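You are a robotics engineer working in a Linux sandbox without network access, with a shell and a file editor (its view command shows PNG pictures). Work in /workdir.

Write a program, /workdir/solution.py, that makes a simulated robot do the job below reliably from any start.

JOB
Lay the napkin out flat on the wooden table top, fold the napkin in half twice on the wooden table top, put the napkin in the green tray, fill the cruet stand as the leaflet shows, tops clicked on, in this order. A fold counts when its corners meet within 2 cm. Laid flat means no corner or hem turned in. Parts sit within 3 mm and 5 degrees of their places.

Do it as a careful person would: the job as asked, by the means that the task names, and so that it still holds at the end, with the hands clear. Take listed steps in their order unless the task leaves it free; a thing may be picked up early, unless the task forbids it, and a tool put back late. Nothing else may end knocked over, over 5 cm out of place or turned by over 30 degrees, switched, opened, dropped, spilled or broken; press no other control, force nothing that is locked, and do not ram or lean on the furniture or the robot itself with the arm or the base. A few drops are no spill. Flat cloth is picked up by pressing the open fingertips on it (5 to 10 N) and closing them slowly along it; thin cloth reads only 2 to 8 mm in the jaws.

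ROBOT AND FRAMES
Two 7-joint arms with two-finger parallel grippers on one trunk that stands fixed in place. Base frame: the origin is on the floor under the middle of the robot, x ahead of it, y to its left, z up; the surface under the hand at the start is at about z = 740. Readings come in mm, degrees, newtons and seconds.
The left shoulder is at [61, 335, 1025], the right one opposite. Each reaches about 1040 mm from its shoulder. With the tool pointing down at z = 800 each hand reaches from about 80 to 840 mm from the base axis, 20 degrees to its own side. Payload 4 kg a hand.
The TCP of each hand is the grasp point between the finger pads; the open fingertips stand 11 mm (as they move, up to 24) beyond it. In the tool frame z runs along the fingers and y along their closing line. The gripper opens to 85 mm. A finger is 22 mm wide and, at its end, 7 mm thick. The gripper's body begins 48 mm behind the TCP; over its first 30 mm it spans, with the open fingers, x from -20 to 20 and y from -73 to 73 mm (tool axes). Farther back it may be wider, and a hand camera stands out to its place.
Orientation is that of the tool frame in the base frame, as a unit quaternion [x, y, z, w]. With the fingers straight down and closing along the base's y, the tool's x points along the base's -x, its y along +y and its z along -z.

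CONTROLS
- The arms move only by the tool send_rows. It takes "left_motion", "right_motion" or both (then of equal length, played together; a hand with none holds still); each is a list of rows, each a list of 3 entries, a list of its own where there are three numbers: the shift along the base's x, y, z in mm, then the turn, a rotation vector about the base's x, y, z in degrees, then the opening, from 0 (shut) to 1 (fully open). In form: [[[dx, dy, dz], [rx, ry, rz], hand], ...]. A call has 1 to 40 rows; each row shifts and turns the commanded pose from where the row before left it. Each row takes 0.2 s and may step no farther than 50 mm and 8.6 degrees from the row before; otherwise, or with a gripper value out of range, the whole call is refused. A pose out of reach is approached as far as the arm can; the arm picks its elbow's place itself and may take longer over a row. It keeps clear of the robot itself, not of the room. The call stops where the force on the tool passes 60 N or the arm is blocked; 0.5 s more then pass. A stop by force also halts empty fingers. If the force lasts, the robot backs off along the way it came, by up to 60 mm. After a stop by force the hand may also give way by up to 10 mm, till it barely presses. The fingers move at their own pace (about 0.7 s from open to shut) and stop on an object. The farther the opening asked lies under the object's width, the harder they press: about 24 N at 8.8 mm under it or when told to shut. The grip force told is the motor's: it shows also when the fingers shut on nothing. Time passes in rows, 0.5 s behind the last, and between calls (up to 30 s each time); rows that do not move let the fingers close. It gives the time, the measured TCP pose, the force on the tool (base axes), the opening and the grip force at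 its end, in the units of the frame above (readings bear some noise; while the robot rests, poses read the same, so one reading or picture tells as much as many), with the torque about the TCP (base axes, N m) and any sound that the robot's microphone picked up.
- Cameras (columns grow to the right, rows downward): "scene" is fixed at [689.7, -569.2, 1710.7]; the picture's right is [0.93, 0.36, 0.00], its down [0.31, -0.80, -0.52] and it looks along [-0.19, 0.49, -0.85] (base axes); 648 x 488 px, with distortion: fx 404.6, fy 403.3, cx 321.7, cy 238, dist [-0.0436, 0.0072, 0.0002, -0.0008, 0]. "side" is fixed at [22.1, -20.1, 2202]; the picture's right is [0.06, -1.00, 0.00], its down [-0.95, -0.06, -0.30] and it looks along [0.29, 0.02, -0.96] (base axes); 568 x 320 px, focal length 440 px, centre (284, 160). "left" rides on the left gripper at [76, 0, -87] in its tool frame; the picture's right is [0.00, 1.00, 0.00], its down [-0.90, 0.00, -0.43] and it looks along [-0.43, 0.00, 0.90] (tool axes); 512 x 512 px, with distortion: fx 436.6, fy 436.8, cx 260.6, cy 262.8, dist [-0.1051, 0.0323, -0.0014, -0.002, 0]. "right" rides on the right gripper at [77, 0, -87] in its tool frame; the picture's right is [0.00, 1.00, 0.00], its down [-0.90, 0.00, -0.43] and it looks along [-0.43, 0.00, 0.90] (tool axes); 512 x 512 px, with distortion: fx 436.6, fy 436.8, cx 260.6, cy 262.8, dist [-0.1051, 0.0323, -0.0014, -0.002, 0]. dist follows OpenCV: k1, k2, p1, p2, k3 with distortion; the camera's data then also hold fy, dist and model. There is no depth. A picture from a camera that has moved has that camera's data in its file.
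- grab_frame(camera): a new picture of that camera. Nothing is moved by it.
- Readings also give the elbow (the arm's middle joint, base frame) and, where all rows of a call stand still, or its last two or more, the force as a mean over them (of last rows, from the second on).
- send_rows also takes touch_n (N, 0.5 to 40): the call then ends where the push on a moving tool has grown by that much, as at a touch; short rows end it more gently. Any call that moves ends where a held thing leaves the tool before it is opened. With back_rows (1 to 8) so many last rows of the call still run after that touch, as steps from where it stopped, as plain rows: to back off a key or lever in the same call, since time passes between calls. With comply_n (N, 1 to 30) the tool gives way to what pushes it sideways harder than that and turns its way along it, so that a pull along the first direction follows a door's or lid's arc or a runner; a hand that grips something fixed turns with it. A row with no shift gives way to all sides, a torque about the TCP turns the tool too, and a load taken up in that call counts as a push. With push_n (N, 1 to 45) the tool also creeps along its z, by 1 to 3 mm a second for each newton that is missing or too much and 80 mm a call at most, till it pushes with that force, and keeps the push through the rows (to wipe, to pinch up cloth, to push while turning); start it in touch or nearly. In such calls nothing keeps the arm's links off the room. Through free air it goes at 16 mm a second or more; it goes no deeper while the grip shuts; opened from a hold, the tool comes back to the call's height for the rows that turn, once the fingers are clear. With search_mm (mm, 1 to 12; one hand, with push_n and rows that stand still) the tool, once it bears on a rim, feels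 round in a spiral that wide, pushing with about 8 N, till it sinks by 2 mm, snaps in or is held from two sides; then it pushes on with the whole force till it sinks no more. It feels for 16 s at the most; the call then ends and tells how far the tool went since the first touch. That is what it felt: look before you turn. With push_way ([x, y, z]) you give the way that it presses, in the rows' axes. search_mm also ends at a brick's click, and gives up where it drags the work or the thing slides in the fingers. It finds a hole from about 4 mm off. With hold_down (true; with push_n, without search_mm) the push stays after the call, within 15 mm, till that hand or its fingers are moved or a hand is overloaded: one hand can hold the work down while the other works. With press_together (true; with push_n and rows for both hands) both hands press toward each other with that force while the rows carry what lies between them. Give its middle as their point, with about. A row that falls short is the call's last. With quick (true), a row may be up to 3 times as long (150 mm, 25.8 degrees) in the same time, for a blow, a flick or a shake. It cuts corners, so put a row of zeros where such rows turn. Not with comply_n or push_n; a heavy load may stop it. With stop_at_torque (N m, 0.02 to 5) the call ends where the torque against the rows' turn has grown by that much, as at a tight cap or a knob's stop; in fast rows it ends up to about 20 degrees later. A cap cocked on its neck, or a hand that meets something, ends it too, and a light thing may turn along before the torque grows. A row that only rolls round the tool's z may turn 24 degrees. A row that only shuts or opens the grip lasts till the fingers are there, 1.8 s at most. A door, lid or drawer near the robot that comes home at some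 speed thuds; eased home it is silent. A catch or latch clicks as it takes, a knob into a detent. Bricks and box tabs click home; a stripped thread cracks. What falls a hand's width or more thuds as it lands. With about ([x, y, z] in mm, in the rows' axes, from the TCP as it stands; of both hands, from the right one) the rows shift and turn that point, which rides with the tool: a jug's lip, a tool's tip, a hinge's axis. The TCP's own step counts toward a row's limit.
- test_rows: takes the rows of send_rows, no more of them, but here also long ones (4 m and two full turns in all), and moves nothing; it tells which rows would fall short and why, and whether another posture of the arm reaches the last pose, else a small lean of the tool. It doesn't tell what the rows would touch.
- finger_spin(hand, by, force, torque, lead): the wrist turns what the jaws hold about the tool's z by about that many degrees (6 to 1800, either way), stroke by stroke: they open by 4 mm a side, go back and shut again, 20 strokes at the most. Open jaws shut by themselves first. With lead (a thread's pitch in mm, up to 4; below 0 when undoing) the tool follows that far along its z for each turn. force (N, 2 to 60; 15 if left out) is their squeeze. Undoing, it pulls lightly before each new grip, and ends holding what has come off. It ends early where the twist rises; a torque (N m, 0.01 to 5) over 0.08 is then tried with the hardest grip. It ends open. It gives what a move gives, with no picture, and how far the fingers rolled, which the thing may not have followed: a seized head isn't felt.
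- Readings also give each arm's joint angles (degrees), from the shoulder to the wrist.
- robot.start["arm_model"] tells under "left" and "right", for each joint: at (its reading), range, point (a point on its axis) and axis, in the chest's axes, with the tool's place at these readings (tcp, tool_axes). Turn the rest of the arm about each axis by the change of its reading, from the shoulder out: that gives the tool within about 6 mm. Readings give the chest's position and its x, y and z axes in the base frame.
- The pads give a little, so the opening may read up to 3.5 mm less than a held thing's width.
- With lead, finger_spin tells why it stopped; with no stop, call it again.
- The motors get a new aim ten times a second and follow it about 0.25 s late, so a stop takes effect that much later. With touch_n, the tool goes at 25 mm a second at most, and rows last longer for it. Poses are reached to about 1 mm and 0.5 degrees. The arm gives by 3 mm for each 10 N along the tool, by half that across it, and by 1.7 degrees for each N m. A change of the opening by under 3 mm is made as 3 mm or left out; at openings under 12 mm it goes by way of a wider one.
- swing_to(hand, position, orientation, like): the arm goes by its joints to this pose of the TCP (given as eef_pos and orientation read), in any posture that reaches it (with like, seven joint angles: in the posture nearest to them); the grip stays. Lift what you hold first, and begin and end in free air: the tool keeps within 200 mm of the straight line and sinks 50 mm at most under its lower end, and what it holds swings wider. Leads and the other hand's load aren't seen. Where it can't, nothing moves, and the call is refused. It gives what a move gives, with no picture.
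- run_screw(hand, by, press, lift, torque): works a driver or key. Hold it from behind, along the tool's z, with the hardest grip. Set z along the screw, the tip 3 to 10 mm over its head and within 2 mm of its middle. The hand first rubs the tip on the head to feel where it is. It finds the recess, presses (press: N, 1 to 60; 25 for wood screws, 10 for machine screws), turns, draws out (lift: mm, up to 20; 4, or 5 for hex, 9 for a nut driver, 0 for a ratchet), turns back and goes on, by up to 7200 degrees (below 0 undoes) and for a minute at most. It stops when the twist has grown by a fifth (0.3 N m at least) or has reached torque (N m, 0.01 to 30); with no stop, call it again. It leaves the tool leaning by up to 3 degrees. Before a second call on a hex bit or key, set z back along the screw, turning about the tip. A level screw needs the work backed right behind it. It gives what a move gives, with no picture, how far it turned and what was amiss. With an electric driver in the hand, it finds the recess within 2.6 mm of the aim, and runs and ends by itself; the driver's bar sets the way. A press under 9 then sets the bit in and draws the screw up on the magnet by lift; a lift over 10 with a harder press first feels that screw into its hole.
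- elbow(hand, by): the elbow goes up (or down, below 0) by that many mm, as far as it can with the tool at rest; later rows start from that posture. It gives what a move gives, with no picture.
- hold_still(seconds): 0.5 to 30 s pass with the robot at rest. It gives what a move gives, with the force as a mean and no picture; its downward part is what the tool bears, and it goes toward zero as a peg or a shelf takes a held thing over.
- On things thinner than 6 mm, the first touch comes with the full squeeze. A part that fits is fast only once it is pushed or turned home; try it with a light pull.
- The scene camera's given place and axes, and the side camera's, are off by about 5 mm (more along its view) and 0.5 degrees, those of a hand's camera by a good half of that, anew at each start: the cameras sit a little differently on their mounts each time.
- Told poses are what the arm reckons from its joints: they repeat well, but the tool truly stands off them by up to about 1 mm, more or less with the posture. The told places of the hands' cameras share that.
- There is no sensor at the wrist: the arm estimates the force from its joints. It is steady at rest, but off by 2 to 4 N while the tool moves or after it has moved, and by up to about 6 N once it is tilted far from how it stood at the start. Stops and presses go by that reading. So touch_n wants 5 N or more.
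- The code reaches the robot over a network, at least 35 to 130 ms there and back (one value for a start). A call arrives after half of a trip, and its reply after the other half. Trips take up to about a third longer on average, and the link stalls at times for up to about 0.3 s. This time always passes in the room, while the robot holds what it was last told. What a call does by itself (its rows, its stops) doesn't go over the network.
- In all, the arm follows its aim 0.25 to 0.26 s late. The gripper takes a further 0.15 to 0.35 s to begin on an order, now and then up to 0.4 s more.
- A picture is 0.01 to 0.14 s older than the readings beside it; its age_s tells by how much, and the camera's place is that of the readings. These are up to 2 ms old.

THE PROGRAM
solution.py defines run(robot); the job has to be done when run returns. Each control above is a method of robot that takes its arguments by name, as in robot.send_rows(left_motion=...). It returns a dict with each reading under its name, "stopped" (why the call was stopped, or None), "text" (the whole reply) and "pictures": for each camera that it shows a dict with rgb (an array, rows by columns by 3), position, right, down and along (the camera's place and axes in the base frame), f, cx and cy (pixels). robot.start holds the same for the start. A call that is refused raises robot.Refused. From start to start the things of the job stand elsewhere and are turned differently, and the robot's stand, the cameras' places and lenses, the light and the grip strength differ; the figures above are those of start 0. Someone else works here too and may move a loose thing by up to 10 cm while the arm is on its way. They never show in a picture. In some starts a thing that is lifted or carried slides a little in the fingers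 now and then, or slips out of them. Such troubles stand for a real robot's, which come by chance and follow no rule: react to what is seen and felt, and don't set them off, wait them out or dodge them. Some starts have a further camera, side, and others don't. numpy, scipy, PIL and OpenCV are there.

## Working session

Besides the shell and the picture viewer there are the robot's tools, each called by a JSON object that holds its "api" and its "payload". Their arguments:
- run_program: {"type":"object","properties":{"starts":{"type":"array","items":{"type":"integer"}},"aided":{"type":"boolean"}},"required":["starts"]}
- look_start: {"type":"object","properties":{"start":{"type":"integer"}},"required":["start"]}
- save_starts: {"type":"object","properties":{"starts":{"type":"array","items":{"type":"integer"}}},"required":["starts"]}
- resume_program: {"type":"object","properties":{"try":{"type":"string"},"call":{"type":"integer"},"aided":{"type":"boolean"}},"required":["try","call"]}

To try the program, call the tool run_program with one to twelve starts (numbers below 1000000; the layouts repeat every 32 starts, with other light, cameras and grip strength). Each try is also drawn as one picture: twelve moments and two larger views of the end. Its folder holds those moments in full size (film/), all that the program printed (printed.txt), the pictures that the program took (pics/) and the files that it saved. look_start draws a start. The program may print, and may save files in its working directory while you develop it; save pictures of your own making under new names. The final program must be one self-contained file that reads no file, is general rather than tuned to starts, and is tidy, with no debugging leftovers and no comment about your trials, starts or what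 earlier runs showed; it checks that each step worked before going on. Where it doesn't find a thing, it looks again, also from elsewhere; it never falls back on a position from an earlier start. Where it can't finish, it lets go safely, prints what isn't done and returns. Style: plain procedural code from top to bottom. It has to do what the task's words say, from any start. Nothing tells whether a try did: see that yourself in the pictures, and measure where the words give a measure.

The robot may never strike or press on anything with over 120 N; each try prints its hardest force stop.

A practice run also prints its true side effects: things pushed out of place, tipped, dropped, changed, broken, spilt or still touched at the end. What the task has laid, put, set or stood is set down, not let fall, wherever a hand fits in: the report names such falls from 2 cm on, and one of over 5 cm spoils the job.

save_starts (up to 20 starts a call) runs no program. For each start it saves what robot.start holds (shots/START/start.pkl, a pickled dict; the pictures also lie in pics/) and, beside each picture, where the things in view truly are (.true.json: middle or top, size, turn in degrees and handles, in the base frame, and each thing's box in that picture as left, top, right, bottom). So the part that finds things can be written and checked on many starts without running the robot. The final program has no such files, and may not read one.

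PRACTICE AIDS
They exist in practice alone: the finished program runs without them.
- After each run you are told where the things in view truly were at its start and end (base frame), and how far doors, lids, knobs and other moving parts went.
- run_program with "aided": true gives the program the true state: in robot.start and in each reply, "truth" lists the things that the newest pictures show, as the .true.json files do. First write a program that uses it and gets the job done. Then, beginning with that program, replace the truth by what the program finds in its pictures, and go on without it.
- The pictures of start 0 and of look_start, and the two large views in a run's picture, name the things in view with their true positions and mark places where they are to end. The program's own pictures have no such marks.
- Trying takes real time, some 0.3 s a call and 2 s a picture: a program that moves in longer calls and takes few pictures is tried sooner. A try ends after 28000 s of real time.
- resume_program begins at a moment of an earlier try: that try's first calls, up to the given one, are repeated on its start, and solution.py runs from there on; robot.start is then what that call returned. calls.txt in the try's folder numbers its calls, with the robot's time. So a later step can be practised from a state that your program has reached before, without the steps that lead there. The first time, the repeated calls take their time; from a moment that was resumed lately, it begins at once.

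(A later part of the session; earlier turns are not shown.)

```bash
cd /workdir; cat dev/p3_find.py; cat dev/xlib.py dev/x5.py; cat dev/v.py; ls; ls runs 2>/dev/null | tail -3
```

```text
# ---------------------------------------------------------------- finding things

def strokes(*lines):
    """Places (radius, height, angle) on a round part; in each line one or more of the three run over a range."""
    return np.vstack([np.column_stack([np.linspace(*np.broadcast_to(value, 2), count) for value in line])
                      for *line, count in lines])


# How round parts look. Angles count from the side that faces the camera. Rings and flanks are edges;
# a cue is to show on its first places and not on its second.
FRONT, ROUND = (-70, 70), (0, 337.5)
LOOKS = {
    "cruet": {"rings": strokes((22.7, 29, FRONT, 9), (22.7, 59, FRONT, 9), (20, 4, FRONT, 6), (8.8, 108, ROUND, 16)),
              "flanks": strokes((22.7, (31, 56), 90, 5), (9.2, (90, 106), 90, 4), (20, (8, 24), 90, 2)),
              "label": (strokes((22.7, 32, FRONT, 7), (22.7, 56, FRONT, 7), (22.7, 44, (-80, 80), 5)),
                        strokes((22.7, 25, FRONT, 7), (22.7, 63, FRONT, 7), (25, (33, 54), 90, 3), (25, (33, 54), -90, 3)))},
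    "shaker": {"rings": strokes((22.7, 27.5, FRONT, 9), (22.7, 45.5, FRONT, 9), (20, 4, FRONT, 6), (16.2, 72, ROUND, 16),
                                (18.5, 57, FRONT, 6)),
               "flanks": strokes((22.7, (29, 43), 90, 4), (18.8, (60, 70), 90, 2), (20, (8, 24), 90, 3)),
               "label": (strokes((22.7, 30, FRONT, 7), (22.7, 43, FRONT, 7)),
                         strokes((25, (28, 44), 90, 3), (25, (28, 44), -90, 3), (22.7, -2, FRONT, 5), (22, 73, (110, 250), 5))),
               "grey": (strokes((18.8, 66, (-50, 50), 5)), strokes((22.7, 12, (-50, 50), 5)))},
    "top": {"rings": strokes((22.5, 12, (100, 260), 10), (22.5, 0, FRONT, 6)),
            "flanks": strokes((22.5, (3, 10), 90, 2)),
            "hole": (strokes((11.3, 16, (0, 348.75), 32), (0.7, 16, (0, 315), 8)),
                     strokes((5.7, 16, ROUND, 16), (16.5, 16, ROUND, 16)))},
    "pourer": {"rings": strokes((13, 12, FRONT, 8), (13, 0, FRONT, 8)),
               "flanks": strokes((13, (2, 14), 90, 4), ((4.0, 2.3), (23, 39), 90, 7)),
               "black": (strokes((13, 2, FRONT, 7), (13, 10, FRONT, 7)),
                         strokes((15, (2, 10), 90, 4), (15, (2, 10), -90, 4), (13, 14.5, FRONT, 7), (14, -2, FRONT, 7)))}}


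def contrast(picture, name, sigma, inside, outside):
    layer = softened(picture, name, sigma)
    return sample(layer, project(picture, inside)).mean(-1) - sample(layer, project(picture, outside)).mean(-1)


def resting(kind, values):
    """Feet and axes of parts that rest with (x, y) under their grip height, tilted so much toward a heading."""
    xy, toward, tilt = values[:, :2], np.radians(values[:, 2]), np.radians(np.clip(values[:, 3], 0, 122))
    radius = SHAPES[kind][0][0]
    gap = board_distance(xy)
    standing = tilt < 0.8
    outward = np.arctan2(board_distance(xy + [0, 1]) - gap, board_distance(xy + [1, 0]) - gap)
    propped = np.arctan2(BOARD[2], gap + radius) * (gap > 0) * (gap < radius - 2)
    toward, tilt = np.where(standing, outward, toward), np.where(standing, propped, np.maximum(tilt, 1.57 if kind == "pourer" else 1.43))
    axes = np.column_stack([np.sin(tilt) * np.cos(toward), np.sin(tilt) * np.sin(toward), np.cos(tilt)])
    downhill = np.column_stack([np.cos(tilt) * np.cos(toward), np.cos(tilt) * np.sin(toward), -np.sin(tilt)])
    feet = np.c_[xy, np.zeros(len(xy))] - axes * MIDDLE[kind]
    lowest = np.array([feet + axes * along + downhill * r for r, *ends in SHAPES[kind] for along in ends])
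    floor = TABLE + BOARD[2] * (board_distance(lowest[..., :2]) < -2)
    feet[:, 2] += np.where(standing & (gap < 0), TABLE + BOARD[2] - feet[:, 2], (floor - lowest[..., 2]).max(0))
    if "stand" in state:
        on_stand = np.abs(local(state["stand"], np.c_[xy, feet[:, 2]])[:, :2]).max(1) < STAND[0] / 2
        feet[:, 2] += on_stand * (STAND[2] - WELL_DEPTH * standing)
    return feet, axes


def part_match(picture, name, feet, axes, sigma):
    """How well parts in the given poses match a picture, and how much of each the picture has in view."""
    looks = LOOKS[KINDS[name]]
    sideways = np.cross(axes, picture["position"] - feet)
    sideways /= np.linalg.norm(sideways, axis=1, keepdims=True) + 1e-9
    frames = np.stack([np.cross(sideways, axes), sideways, axes], 1)

    from_below = ((picture["position"] - feet) * axes).sum(1) < 0

    def placed(places):
        radius, angle = places[:, 0], np.radians(places[:, 2])
        front = radius * np.cos(angle) * np.where(from_below[:, None] & (places[:, 1] <= 0), -1, 1)
        return feet[:, None] + np.stack(np.broadcast_arrays(front, radius * np.sin(angle), places[:, 1]), -1) @ frames

    rings, flanks = looks["rings"], np.vstack([looks["flanks"], looks["flanks"] * [1, 1, -1]])
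    points = placed(np.vstack([rings, flanks]))
    tangents = placed(np.vstack([rings + [0, 0, 3], flanks + [0, 1, 0]])) - points
    match = edge_match(picture, points, tangents, sigma).mean(1)
    for key, weight in (("label", 0.6), ("grey", 0.15), ("hole", 1.5), ("black", 0.6)):
        if key in looks:
            match += weight * contrast(picture, name if key == "label" else key, sigma / 2, *map(placed, looks[key]))
    return match, sample(picture["clear"], project(picture, points)).mean(1) ** 4


def over_views(matches):
    """One score from the matches in several pictures, each counted as far as it has the thing in view."""
    match, weight = np.array(matches).transpose(1, 0, 2)
    return (match * weight).sum(0) / (weight.sum(0) + 0.15)


def on_table(points):
    """Whether points lie on the free table top, in front of the leaflet or beside it."""
    table = box_distance(points[..., :2] - state["board"]["foot"][:2] - TABLE_MIDDLE, TABLE_SIZE / 2) < 0
    behind = local(state["leaflet"], points)
    return table & ((behind[..., 0] < 0) | (np.abs(behind[..., 1]) > LEAFLET_WIDTH / 2))


def likely_places(picture, name):
    """Places on the table where the cue of a part is strongest."""
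    kind = KINDS[name]
    size = int(radius_of(name) * picture["f"] / (picture["position"][2] - TABLE)) | 1
    layer = softened(picture, {"top": "hole", "pourer": "black"}.get(kind, name), 1.0) * picture["clear"]
    layer = cv2.blur(cv2.blur(layer, (size, size)), (size, size))
    rows, columns = np.nonzero((layer == cv2.dilate(layer, np.ones((size, size)))) & (layer > 0.02))
    order = np.argsort(-layer[rows, columns])
    places = on_level(picture, np.vstack([np.c_[columns, rows][order], [0, 0]]), TABLE + 4 + MIDDLE[kind])[:-1]
    free = on_table(places)
    if kind in ("top", "pourer"):
        free &= sample(softened(picture, "checks", 3.0), project(picture, places)) < 0.3
        return list(places[free][:8, :2])
    return [place + depth * unit(place - picture["position"][:2]) for place in places[free][:3, :2] for depth in (0, 20)]


def find_part(pictures, name, places, avoid=()):
    """The best pose of a part near any of the places, clear of those to avoid, with its score."""
    kind = KINDS[name]
    tilts = {"top": [], "pourer": [90, 114]}.get(kind, [90])
    poses = [(0, 0)] + [(toward, tilt) for tilt in tilts for toward in range(0, 360, 20)]

    def score(values, sigma):
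        feet, axes = resting(kind, values)
        marks = over_views([part_match(picture, name, feet, axes, sigma) for picture in pictures])
        for place, radius in avoid:
            marks -= np.linalg.norm(values[:, :2] - place[:2], axis=1) < radius
        return marks

    around = np.mgrid[-2:3, -2:3].reshape(2, -1).T * radius_of(name) / 4
    places = [place for index, place in enumerate(places) if all(distance(place, other) > 7 for other in places[:index])]
    if not places:
        return []
    guesses = np.array([[(*(place + offset), *pose) for offset in around for pose in poses] for place in places])
    rough = score(guesses.reshape(-1, 4), 2.0).reshape(len(places), -1)
    spread = [2.5, 2.5, 8, 5 if kind == "pourer" else 1]
    fits = [best_fit(score, guesses[index][np.argsort(-rough[index])[:30]], spread) for index in np.argsort(-rough.max(1))[:4]]
    fits.sort(key=lambda fit: -fit[1])
    feet, axes = resting(kind, np.array([values for values, _ in fits]))
    return [{"foot": foot, "axis": axis, "score": mark} for foot, axis, (_, mark) in zip(feet, axes, fits)]


def outline(half_x, half_y, z, count=10):
    """Points round a level rectangle and the tangents there."""
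    along = np.linspace(-0.9, 0.9, count)[:, None]
    sides = [([half_x * sign, 0, z] + along * [0, half_y, 0], [0, 1, 0]) for sign in (1, -1)]
    sides += [([0, half_y * sign, z] + along * [half_x, 0, 0], [1, 0, 0]) for sign in (1, -1)]
    return np.vstack([points for points, _ in sides]), np.repeat([tangent for _, tangent in sides], count, axis=0)


def circles(centres, radius, z, count=16):
    spokes = np.c_[direction(np.arange(count) * 360 / count).T, np.zeros(count)]
    return (np.vstack([at_height(centre, z) + radius * spokes for centre in centres]),
            np.tile(np.cross(UP, spokes), (len(centres), 1)))


def find_flat(pictures, edges, guesses, spread, colour=None, level=lambda xy: TABLE):
    """The foot and yaw of a level thing with these edges (points, tangents, the way to its coloured side)."""
    def score(values, sigma):
        frames = turn(np.outer(values[:, 2], -UP))
        points = np.c_[values[:, :2], np.zeros(len(values)) + level(values[:, :2])][:, None] + edges[0] @ frames
        matches = []
        for picture in pictures:
            pixels = project(picture, points)
            match = edge_match(picture, points, edges[1] @ frames, sigma)
            clear = sample(picture["clear"], pixels) * (1 - sample(softened(picture, "checks", 3.0), pixels))
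            if colour:
                inside, outside = (sample(softened(picture, colour, sigma), project(picture, points + side * edges[2] @ frames))
                                   for side in (sigma + 1, -sigma - 1))
                match += inside - outside
            matches.append((match * clear, clear))
        match, clear = np.sum(matches, axis=0)
        return (match / (clear + 0.2)).mean(1)

    values, mark = best_fit(score, guesses, spread)
    return {"foot": at_height(values, level(values[:2])), "yaw": values[2], "score": mark}


def grid_about(point, reach, step, yaws):
    offsets = np.arange(-(reach // step) * step, reach + 1, step)
    return np.array([(point[0] + x, point[1] + y, yaw) for x in offsets for y in offsets for yaw in yaws])


def inward(points, tangents):
    across = np.cross(UP, tangents)
    return -across * np.sign((across * points).sum(1, keepdims=True))


def plan_view(pictures, name, middle, reach, z, cell):
    """A cue as seen from straight above, and the places of its cells."""
    offsets = np.arange(-reach, reach + 1, cell)
    places = np.stack(np.meshgrid(middle[0] + offsets, middle[1] + offsets, [z], indexing="ij"), -1)[:, :, 0]
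    pixels = [project(picture, places) for picture in pictures]
    clear = [sample(picture["clear"], pixel) for picture, pixel in zip(pictures, pixels)]
    total = sum(sample(softened(picture, name, 1.0), pixel) * seen for picture, pixel, seen in zip(pictures, pixels, clear))
    return total / (sum(clear) + 1e-3), places


def find_patch(pictures, colour, size, z, near, reach, yaws):
    """A level rectangle of one colour on the wood, within reach of a point."""
    layer, places = plan_view(pictures, colour, near, reach + 250, z, 5)
    inner, outer = (ndimage.uniform_filter(layer, (size[:2] + margin) // 5) for margin in (0, 60))
    fit = (2.2 * inner - 1.5 * outer) * (np.abs(places[..., :2] - near).max(-1) <= reach)
    middle = places.reshape(-1, 3)[np.argmax(fit)]
    edges = outline(size[0] / 2, size[1] / 2, z - TABLE)
    return find_flat(pictures, (*edges, inward(*edges)), grid_about(middle, 25, 5, yaws), [3, 3, 1.5], colour)


def find_leaflet(pictures):
    lean = np.array([np.sin(np.radians(LEAFLET_LEAN)), 0, np.cos(np.radians(LEAFLET_LEAN))])
    marks = [((0, y, 2), (0, 1, 0), (1, 0, 0)) for y in np.linspace(-200, 200, 20)]
    marks += [(lean * up + [0, side * LEAFLET_WIDTH / 2, 0], lean, (0, -side, 0)) for side in (1, -1) for up in range(10, 110, 15)]
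    guesses = grid_about(state["board"]["foot"] + [215, 205, 0], 64, 8, range(-16, 17, 4))
    return find_flat(pictures, np.array(marks, float).transpose(1, 0, 2), guesses, [4, 4, 1.5], "grey")


def stand_level(xy):
    """The height of the stand's foot, on the board, propped on its edge or on the table."""
    return TABLE + np.interp(board_distance(xy), [0, 65, 75], [BOARD[2], BOARD[2] / 2, 0])


def find_stand(pictures, guesses):
    wells = circles(np.mgrid[-1:2:2, -1:2:2].reshape(2, -1).T * WELL_SPACING / 2, WELL_RADIUS, STAND[2])
    edges = [np.vstack(pair) for pair in zip(outline(STAND[0] / 2, STAND[1] / 2, STAND[2], 8), wells)]
    return find_flat(pictures, edges, guesses, [3, 3, 2], level=stand_level)


def search_stand(pictures):
    brown, places = plan_view(pictures, "stand", state["board"]["foot"], 450, TABLE + STAND[2], 6)
    checks = plan_view(pictures, "checks", state["board"]["foot"], 450, TABLE + STAND[2], 6)[0]
    share = ndimage.uniform_filter(brown * (checks < 0.2) * on_table(places), 18)
    peaks = (share == ndimage.maximum_filter(share, 15)) & (share > 0.5 * share.max())
    return max((find_stand(pictures, grid_about(place, 42, 7, range(0, 90, 9))) for place in places[peaks][:4]),
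               key=lambda stand: stand["score"])


import time, json, traceback
LOG=open('log.txt','w'); JL=open('joints.txt','w')
np.set_printoptions(suppress=True,linewidth=170,precision=1)
def log(*a):
    print(*a,file=LOG,flush=True)
X={'n':0,'calls':0,'truth':{},'tag':''}
class Spy:
    def __init__(s,robot): s.r=robot; s.start=robot.start; s.Refused=robot.Refused
    def __getattr__(s,name):
        def call(**k):
            r=getattr(s.r,name)(**k); X['calls']+=1
            if 'right_eef_pos' in r: print(X['calls'],name,r['clock'],*(f"{h[0]} {np.round(r[h+'_eef_pos'])} {np.round(r[h+'_joint angles'])}" for h in HANDS),file=JL,flush=True)
            if name=='grab_frame':
                X['n']+=1; h=k['camera']; p=r['pictures'][h]; f=f"x{X['n']:03d}_{X['tag']}"; X['file']=f
                cv2.imwrite(f+'.png',p['rgb'][:,:,::-1]); d={a:(v.tolist() if hasattr(v,'tolist') else v) for a,v in p.items() if a!='rgb'}
                if h in HANDS: d.update(hand=h,tcp=position(h).tolist(),axes=orientation(h).tolist(),opening=opening(h))
                d['truth']=X['last']=r.get('truth') or []; json.dump(d,open(f+'.json','w'))
            elif name=='send_rows':
                hs=[h for h in HANDS if h+'_motion' in k]; o={a:v for a,v in k.items() if 'motion' not in a}
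                extra=[l for l in r['text'].split('\n') if l.startswith(('heard','the right tool','the left tool')) or 'short' in l]
                if o or r['stopped'] or extra or X.get('all') or (len(k[hs[0]+'_motion'])==1 and not any(k[hs[0]+'_motion'][0][0])):
                    log(f"    c{X['calls']} t{r['clock']:.0f}",*(f"{h[0]}{np.array(r[h+'_eef_pos'])} F{np.array(r[h+'_contact_force']).round()} o{r[h+'_opening']}" for h in hs),o or '',(r['stopped'] or '').split(':',1)[-1][:46],[e[:130] for e in extra] or '',reading(hs[0],'joint angles').round() if 'short' in r['text'] else '')
            elif name=='test_rows' and 'fall short' in r['text']: log('    test:',r['text'][:170].replace('\n',' ').replace('(1 is at the shoulder)',''),reading([h for h in HANDS if h+'_motion' in k][0],'joint angles').round())
            elif name=='elbow': log('    elbow',reading(k['hand'],'joint angles').round(),'->',np.round(r[k['hand']+'_joint angles']))
            return r
        return call
def true_of(name):
    return [t for t in X.get('last',[]) if t['name']=={'pourer':'pourer','top':'shaker top'}.get(KINDS.get(name),{'stand':'cruet stand'}.get(name,name))]
def short(a):
    if isinstance(a,dict): return a.get('name','{}')
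    if isinstance(a,(float,np.floating)): return f'{a:.0f}'
    return a if isinstance(a,(str,int,bool)) else ''
def trace(name,after=None):
    f=globals()[name]
    def g(*a,**k):
        old=X['tag']; X['tag']=(name+'-'+str(short(a[0]) if a else '')).replace(' ','-').strip('-')
        if not after: log(f"{name} {' '.join(str(short(x)) for x in a)} c{X['calls']} t{state['reply']['clock']:.0f}")
        try: r=f(*a,**k)
        except Lost: log('  LOST in',name); raise
        finally: X['tag']=old
        if after: after(r,*a)
        return r
    g.__name__=name; globals()[name]=g
def a_locate(r,name,yaw):
    s=state[name]; c=s['foot']+s['axis']*height_of(name)/2; T=true_of(name); t=min(T,key=lambda t:distance(t['centre'],c)) if T else None
    log('  locate',name,X['file'][:4],c.round(),f"tilt {tilt_of(s['axis']):.0f} to {heading(s['axis']):.0f} s{s['score']:.2f}",*(('err',c-t['centre'],'tilt',t['tilt']) if t else ()))
def a_stand(r,yaw,*a):
    s=state['stand']; T=true_of('stand')
    log('  stand',X['file'][:4],s['foot'].round(),f"s{s['score']:.2f}",*(('err',s['foot']+13*UP-T[0]['centre'],round(wrap(s['yaw']-T[0]['yaw'],90),1)) if T else ()))
    if not a and state['placed']:
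        n=state['placed'][-1]; c=seat_of(n)+UP*height_of(n)/2; T=true_of(n)
        if T: t=min(T,key=lambda t:distance(t['centre'],c)); log('  PLACED',n,'true-seat',t['centre']-c,'tilt',t['tilt'])
def a_take(r,name,up): log('  took',name,*(('foot',r['foot'],'pitch',round(np.degrees(np.arctan2(r['axis'][0],-r['axis'][2]))),'gf',state['reply']['right_gripper_force']) if r else ('NONE',)))
def xinit(robot):
    state.update(robot=Spy(robot),reply=robot.start,cameras={},placed=[],clicks=0,random=np.random.default_rng(0),grip={h:(85.0 if robot.start[h+'_opening']>80 else 0.0 if robot.start[h+'_opening']<9 else robot.start[h+'_opening']) for h in HANDS})
    for n in('survey','set_aside','lay_ready','recover','mount','park_stand','fit_in','press_home','first_look'): trace(n)
    trace('locate',a_locate); trace('locate_stand',a_stand); trace('take',a_take); trace('sits_in_place',lambda r,n:log('  sits',n,r)); before('let_go',lambda:'held' in state and 'stand' in state and log('  depth',round(foot_height(state['held'])-seat_of(state['held']['name'])[2],1))); X['t0']=time.time()
def guarded(f,*a):
    try: f(*a); log('DONE',f.__name__,f"t{state['reply']['clock']:.0f} real {time.time()-X['t0']:.0f}"); return True
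    except Unfinished as e: log('UNFINISHED',f.__name__,e)
    except Exception: log('CRASH',traceback.format_exc()[-900:])

def plan_png(shape,tag,marks=()):
    p=shape['picture']; o=np.arange(-200,200,1.0); mid=(shape['outline'].min(0)+shape['outline'].max(0))/2; P=np.stack(np.meshgrid(mid[0]-o,mid[1]-o,[741.],indexing='ij'),-1)[:,:,0]
    im=cv2.remap(p['rgb'][:,:,::-1].copy(),project(p,P).astype(np.float32),None,cv2.INTER_CUBIC); px=lambda q:(int(round(mid[1]-q[1]+200)),int(round(mid[0]-q[0]+200)))
    for q in shape['outline'][::5]: cv2.circle(im,px(q),0,(255,255,0),-1)
    for i,q in enumerate(shape['truth'].get('own_corners',[])): cv2.putText(im,str(i),px(q),0,0.45,(255,0,0),2); cv2.circle(im,px(q),2,(255,0,0),-1)
    for a,b,col in marks: cv2.line(im,px(a),px(b),col,2)
    cv2.putText(im,tag,(4,392),0,0.6,(0,255,255),2); cv2.imwrite(shape['file'],im)
def a_see(shape,*a):
    T=true_of('napkin'); t=shape['truth']=T[0] if T else {}; c,sides,stray=as_rectangle(shape); shape['file']='n'+X['file'][1:4]+'.png'; X['shape']=shape
    C=np.array(t.get('own_corners',np.zeros((4,3)))); d=lambda i,j:round(distance(C[i],C[j])); D=sorted(d(i,j) for i in range(4) for j in range(i))
    shape['tag']=f"{t.get('lies_open')} "+(f"gap {D[-1]}" if D[-1]<60 else f"gaps {D[0]},{D[1]}" if D[1]<60 else '')+f" st{stray:.0f}"; plan_png(shape,shape['tag'])
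    log('  SEE',shape['file'],shape['tag'],'sides',sides.round(),'z',C[:,2]-740,'top',t.get('top_z'),'mid',c.mean(0).round())
def a_pinch(r,poses,width,*a):
    log('  pinch',width,*(f"{h[0]} yaw {yaw_and_lean(p[1])[0]:.0f} lean {np.linalg.norm(yaw_and_lean(p[1])[1]):.0f} o{opening(h)}" for h,p in poses.items()))
    if 'shape' in X: plan_png(X['shape'],X['shape']['tag'],[((p[0]+p[1][:,2]*24-p[1][:,1]*width/2),(p[0]+p[1][:,2]*24+p[1][:,1]*width/2),(0,255,0) if h=='left' else (255,0,255)) for h,p in poses.items()])
def a_corners(r,shape):
    C=np.array(X['shape']['truth'].get('own_corners',np.zeros((4,3))))[:,:2]
    log('  corners',*(f"{a['worth']:.2f}/{b['worth']:.2f}{a['red']}:{np.argmin(D)}@{D.min():.0f}".replace(', ','') for a,b in r if a['red'] and max(a['worth'],b['worth'])>0 for D in [np.linalg.norm(C-(a['point']-37*a['along']-15*a['inward']),axis=1)]),'hems',sum(not a['red'] and a['worth']>0.2 for a,b in r))
def a_relief(r,s,p):
    o=np.arange(-200,200,1.0); mid=(s['outline'].min(0)+s['outline'].max(0))/2; P=np.stack(np.meshgrid(mid[0]-o,mid[1]-o,indexing='ij'),-1)
    im=cv2.applyColorMap(np.clip((sample(s['relief'],(P-s['origin'])[...,::-1]/2)+2)*10,0,255).astype(np.uint8),cv2.COLORMAP_TURBO)
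    M=np.zeros((400,400),np.uint8); cv2.fillPoly(M,[np.round((mid-s['outline']+200)[:,::-1]).astype(np.int32)],1); im[M==0]=0; cv2.imwrite('h'+s['file'][1:],im)
def tips(tag,cams=('scene',)):
    for c in cams: X['tag']=tag+'-'+c; state['robot'].grab_frame(camera=c)
    if not true_of('napkin'): return log('  TIP',tag,'unseen')
    C=np.array(true_of('napkin')[0]['own_corners']); out=[]
    for h in HANDS:
        t=fingertips(h); k=int(np.argmin(np.linalg.norm(C-t,axis=1))); d=C[k]-t
        out.append(f"{h[0]}{k} out {d[1]*SIDE[h]:.0f} x {d[0]:.0f} z{C[k][2]-740:.0f} o{opening(h)} |")
    log('  TIP',tag,X['file'][:4],*out)
def a_lay(r,start,end,floor,hang,angle,span,turns):
    log('  laid',start.round(),end.round(),f'span {span:.0f}',*(f"{h[0]} o{opening(h)} err {np.linalg.norm(position(h)-pair_at(end,floor+6,angle,span,turns)[h][0]):.0f}" for h in turns))
    pass
def napkin_traces():
    for n in('spread','draw_apart','fetch_napkin','fold_first','fold_second','put_in_tray','uncover_stand','slide_pressed'): trace(n)
    trace('see_napkin',a_see); trace('pinch_up',a_pinch); trace('possible_holds',a_corners); trace('add_relief',a_relief); trace('lay_down',a_lay); trace('corner_gap',a_meet); trace('in_tray',lambda r,s:r and log('  in tray'))
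    trace('choose_holds',lambda r,*a:log('  holds',r and ''.join('C' if h['red'] else 'a' for h in r['holds'].values())+f" span {r['span']:.0f} way {r['way']} angle {r['angle']:.0f} final {share_a_hem(*r['holds'].values())} worth {[round(h['worth'],2) for h in r['holds'].values()]}"))
    trace('locate_tray',lambda r:log('  tray',state['tray']))
def a_meet(r,shape,red,loose):
    log('  MEET',f'est{r:.0f}',X['shape']['tag'],red,(np.array(X['shape']['truth'].get('own_corners',np.zeros((4,3))))-[0,0,740]).astype(int).tolist())

def resumed(robot,board,tray,leaflet):
    r=robot.hold_still(seconds=0.5); robot.start.update({k:v for k,v in r.items() if k not in robot.start})
    robot.start.setdefault('arm_model',{'left':{'axis':[[0,0,-1]]*7,'tool_axes':[[0,0,-1]]*3},'right':{'axis':[[0,0,1]]*7,'tool_axes':[[0,0,-1]]*3}})
    xinit(robot); napkin_traces(); state['reply']=r
    for k,v in (('board',board),('tray',tray),('leaflet',leaflet)): state[k]={'foot':np.array([v[0],v[1],740.]),'yaw':v[2]}
def peek(tag,cams=('scene',)):
    for c in cams: X['tag']=tag+'-'+c; state['robot'].grab_frame(camera=c)
    T=true_of('napkin')
    if T: C=np.array(T[0]['own_corners']); log('  PEEK',tag,X['file'][:4],(C-[0,0,740]).astype(int).tolist(),'top',T[0]['top_z'],[opening(h) for h in HANDS])
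def before(name,f):
    g=globals()[name]; globals()[name]=lambda *a,**k:(f(),g(*a,**k))[1]
def after(name,f):
    g=globals()[name]; globals()[name]=lambda *a,**k:(g(*a,**k),f())[0]
def run(robot):
    xinit(robot); napkin_traces(); globals().update(MOST_PASSES=9,MOST_FOLDS=2,print=lambda *a,**k:(LOG.write(' '.join(map(str,a))+'\n'),LOG.flush()))
    f=choose_holds
    def capped(*a):
        if state['reply']['clock']>620: raise Unfinished('time cap')
        return f(*a)
    globals()['choose_holds']=capped
    if guarded(first_look):
        for step in (clear_work_area,do_napkin,fill_stand): guarded(step) or let_go_safely()
        for h in HANDS: rest(h)
import glob,json,numpy as np,cv2,sys,time
src=''.join(open(f).read() for f in sorted(glob.glob('/workdir/dev/p[0-8]*.py')))
exec(src,globals())
RUNS=sorted({p.split('/')[-1] for p in glob.glob('/workdir/runs/020_*')},key=lambda r:int(r.split('start')[1]))
def raw(f):
    c=json.load(open(f[:-4]+'.json')); c['rgb']=cv2.imread(f)[:,:,::-1].copy(); return c
def pic(f,hand=None):
    c=raw(f); tr=c.pop('truth',None); hand=hand or c.get('hand') or ('left' if 'overL' in f or 'tray' in f else 'right')
    p=prepared(c,hand,np.array(c['tcp']),np.array(c['axes']),c['opening']); p['truth']=tr or []; p['file']=f; return p
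def files(run,tag=''): return sorted(glob.glob(f'/workdir/runs/{run}/x*{tag}*.png'))
def begin(run):
    state.clear(); state['cameras']={}
    return [pic(f) for f in files(run,'over')]
def thing(p,name): return [t for t in p['truth'] if t['name']==name]
def crop(p,centre,half=40,scale=4,marks=(),gain=1.0):
    u,v=project(p,centre); h=int(half); M=np.array([[scale,0,-(u-h)*scale],[0,scale,-(v-h)*scale]],float)
    im=cv2.warpAffine(np.clip(p['rgb'][:,:,::-1]*gain,0,255).astype(np.uint8),M,(2*h*scale,2*h*scale),flags=cv2.INTER_CUBIC)
    for pts,col in marks:
        for q in project(p,np.asarray(pts,float).reshape(-1,3)): cv2.circle(im,tuple(np.round(M@[*q,1]).astype(int).tolist()),1,col,-1)
    return im
from mont import mont
from truth import truth
np.set_printoptions(suppress=True,linewidth=170,precision=1)
def tr0(run,name): return [t for t in truth(int(run.split('start')[1])) if t['name']==name]
def fixtures(P):
    b=state['board']=find_patch(P,'grey',BOARD,748,np.array([500,-375]),160,[-4,0,4])
    state['tray']=find_patch(P,'tray',TRAY,760,b['foot'][:2]+[-80,610],120,range(-20,21,5)); state['leaflet']=find_leaflet(P)
__pycache__
dev
pics
runs
shots
solution.py
start0
view
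083_start593
083_start595
083_start598
```

```bash
cd /workdir; sed -n 284,342p dev/p7_napkin.py; head -30 runs/083_start587/log.txt | cut -c1-200; ls runs/083_start587 | head -30; head -24 runs/083_start595/log.txt | cut -c1-200
```

```text
    ways = [(worth + boldness * state["random"].normal(), first, second) for worth, first, second in ways_to_hold(shape)]
    plans = []
    for worth, first, second in sorted(ways, key=lambda way: -way[0])[:60]:
        for holds in ((first, second), (second, first)):
            if holds[0]["point"][1] > holds[1]["point"][1] - 90 and all(cost > -worth for cost, _ in plans):
                cost, plan = plan_spreading(*holds)
                plans += [(cost / 15 - worth, plan)] * int(cost < 14)
    return min(plans, key=lambda entry: entry[0])[1] if plans else None


def spread(plan):
    """Lifts the napkin by two places, draws it taut and lays it down again. False if the hands found no hold."""
    span, turns, way = plan["span"], plan["turns"], plan["way"]
    if not pinch(pair_at(plan["middle"], plan["z"], plan["angle"], span, turns), PINCH_WIDTH):
        return False
    (start, end), angle = laying_line(way), 90 + wrap(plan["angle"] - 90)
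    level = {hand: np.array([plan["off"][hand] - 90, 0.0, 0.0]) for hand in HANDS}
    stops = [pair_at(plan["middle"], TABLE + 110, angle, span - 12, turns)]
    for share in (0.25, 0.5, 0.75, 1.0):
        blend = {hand: level[hand] + (1 - share) * (turns[hand] + np.array([plan["angle"] - angle, 0, 0]) - level[hand]) for hand in HANDS}
        stops.append(pair_at(plan["middle"] + (work_middle() - plan["middle"]) * share, TABLE + min(110 + 330 * share, 335),
                             angle + (90 - angle) * share, min(span - 12, span + (205 - span) * share), blend))
    follow(route(stops, 35))
    wide = np.arange(3.0, (276 - distance(*map(fingertips, HANDS))) / 2, 3.0)
    if len(wide) and holding():
        follow({hand: [(position(hand) + [0, SIDE[hand] * step, 0], orientation(hand)) for step in wide] for hand in HANDS}, touch_n=6)
    span = distance(*map(fingertips, HANDS)) - 4
    cramped = max(180 - span, 0)
    level = {hand: level[hand] - [0, 0, SIDE[hand] * cramped / 10] for hand in HANDS}
    lay_down(start + [cramped * (way > 0), 0], end, TABLE + 30, 254, 90, span, level)
    comb_out(end, way, span, level, 185 < span < 255 and share_a_hem(*plan["holds"].values()))
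    clear_off()
    return True


def comb_out(end, way, span, turns, by_corners):
    """Touches down moving inward and back, which brushes the tips that hang beside the fingers outward on the table.

    Then it takes up the slack. Corners are pressed down for that, and the opening fingers draw their pleats out.
    """
    stops = [(2, 24, 10), (10, 7, 36), (10, 7, 36), (10, 3, 38) if by_corners else (0, 7, 0)]
    follow(route([pair_at(end - [way * back, 0], TABLE + z, 90, span - narrower, turns) for back, z, narrower in stops], 7))
    if by_corners:
        set_grip(HANDS, [0] * 4, push_n=6)
        follow({hand: [(position(hand) + [0, SIDE[hand] * step, 0], orientation(hand)) for step in (6, 12, 18)] for hand in HANDS}, push_n=5)
        slide_fingers({hand: np.array([0.0, SIDE[hand]]) for hand in HANDS}, [13, 23, 33, 33, 33], 5)


def both_ways(stages, span, yaws, width, roll=0.0):
    """The better of the two ways to share out the ends of a line: its cost, stages and turns."""
    plans = []
    for flip in (0, 180):
        turned = [(middle, z, angle + flip) for middle, z, angle in stages]
        crossed = max(abs(wrap(turned[0][2] - 90)) - 95, 0)
        if crossed < 45:
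            cost, turns = plan_pair(turned, span, dict.fromkeys(HANDS, yaws), width, roll * (1 - flip / 90))
            plans.append((cost + crossed / 8, turned, turns))
    return min(plans, key=lambda plan: plan[0])

first_look  c0 t0
survey   c6 t10
DONE first_look t14 real 43
  locate oil cruet x005 [ 597. -181.  802.] tilt 0 to 0 s0.80 err [-0.2 -0.6  0. ] tilt 0
    c20 t26 r[ 597.7 -181.   816.4] F[ 0. -1. -2.] o67.3 {'touch_n': 9}   
    c21 t28 r[ 597.7 -180.8  816.7] F[ 0. -0. -2.] o44.9    
  took oil cruet foot [-1.  -0.  68.7] pitch 0 gf 26.3
set_aside oil cruet 50 c22 t29
    c25 t33 r[ 597.1 -234.4  816.8] F[-1. -1. -1.] o44.9 {'touch_n': 6}  the force on the tool changed by as much as w  
  depth -4.9
    c26 t34 r[ 596.6 -234.7  816.8] F[ 0.  0. -1.] o57.1    
  locate cheese shaker x006 [ 571. -105.  776.] tilt 0 to 0 s0.79 err [-1.2  0.1  0. ] tilt 0
    c35 t42 r[ 570.8 -104.9  797.9] F[-1. -0. -1.] o67.3 {'touch_n': 9}   
    c36 t43 r[ 570.8 -104.9  797.9] F[-1.  0. -1.] o44.6    
  took cheese shaker foot [-0.2  0.  57.9] pitch 0 gf 26.4
set_aside cheese shaker 50 c37 t45
    c40 t51 r[ 596.1 -323.5  805.9] F[-2. -2.  1.] o44.6 {'touch_n': 6}  the force on the tool changed by as much as w  
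  depth -5.0
    c41 t52 r[ 596.1 -323.5  805.9] F[-2. -2.  1.] o56.8    
uncover_stand  c42 t53
  SEE n007.png 0.37  st53 sides [146. 157. 256. 203.] z [0. 3. 1. 1.] top 801.0 mid [504.   1.]
park_stand  c49 t63
  stand x008 [ 383. -205.  748.] s0.52 err [1.2 0.  0. ] -0.6
    c56 t70 r[ 383.7 -205.2  779.3] F[-1.  0.  0.] o85.1 {'touch_n': 8}   
    c57 t72 r[ 383.6 -205.2  779.5] F[-1. -0.  1.] o50.5    
    c64 t81 r[ 498.1 -506.7  793.8] F[-2. -1. -3.] o50.8   the force on the tool passed its limit at 62   
    c65 t83 r[ 499.4 -506.5  776.3] F[-1. -1. -1.] o50.5 {'touch_n': 6}  the force on the tool changed by as much as w  
    c66 t84 r[ 499.4 -506.5  776.4] F[-2. -0.  0.] o62.4    
  stand x009 [ 500. -506.  740.] s0.48 err [-0.1 -0.1  0. ] 0.1
DONE clear_work_area t88 real 178
calls.txt
film
film.png
h010.png
h012.png
h014.png
h016.png
joints.txt
log.txt
n007.png
n010.png
n012.png
n014.png
n016.png
n021.png
n023.png
n024.png
n025.png
pics
printed.txt
solution.py
x001_first_look.json
x001_first_look.png
x002_first_look.json
x002_first_look.png
x003_survey.json
x003_survey.png
x004_survey.json
x004_survey.png
x005_locate-oil-cruet.json
first_look  c0 t0
survey   c6 t10
DONE first_look t15 real 44
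  locate cheese shaker x005 [ 561. -108.  776.] tilt 0 to 0 s0.66 err [ 0.3 -1.6  0. ] tilt 0
    c20 t28 r[ 560.7 -107.8  798.2] F[-2.  1.  1.] o67.1 {'touch_n': 9}   
    c21 t30 r[ 560.8 -107.8  798.5] F[0. 1. 0.] o43.9    
  took cheese shaker foot [ 0.5  0.  58.5] pitch 0 gf 34.0
set_aside cheese shaker 50 c22 t31
    c25 t35 r[ 598.6 -242.1  806.6] F[-1. -0.  1.] o43.9 {'touch_n': 6}  the force on the tool changed by as much as w  
  depth -4.9
    c26 t36 r[ 598.6 -242.2  806.6] F[-1. -0.  1.] o57.2    
uncover_stand  c27 t38
  SEE n006.png 0.34  st23 sides [135. 148. 258. 203.] z [1. 1. 1. 1.] top 793.0 mid [520. -11.]
park_stand  c34 t47
  stand x007 [ 371. -176.  748.] s0.50 err [ 1.5 -1.4  0. ] -0.4
    c41 t54 r[ 372.4 -176.5  779.4] F[-2. -0.  2.] o85.1 {'touch_n': 8}   
    c42 t56 r[ 372.3 -176.4  779.7] F[-2. -0.  2.] o50.4    
    c46 t62 r[ 438.4 -337.   794.7] F[-1.  1. -1.] o50.4 {'touch_n': 6}  the force on the tool changed by as much as w  
    c47 t63 r[ 438.7 -337.3  794.8] F[-1.  1.  0.] o61.9    
  stand x008 [ 435. -342.  748.] s0.33 err [-3.6 -4.5 -9. ] 1.7
DONE clear_work_area t65 real 143
  SEE n009.png 0.34  st21 sides [138. 147. 262. 203.] z [1. 1. 1. 1.] top 793.0 mid [520.  -9.]
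  corners 1.05/0.75(10):3@4 0.60/0.60(11):2@10 0.23/0.30(01):0@70 hems 11
  holds CC span 160 way 1 angle 12 final True worth [np.float64(0.6), np.float64(1.05)]
```

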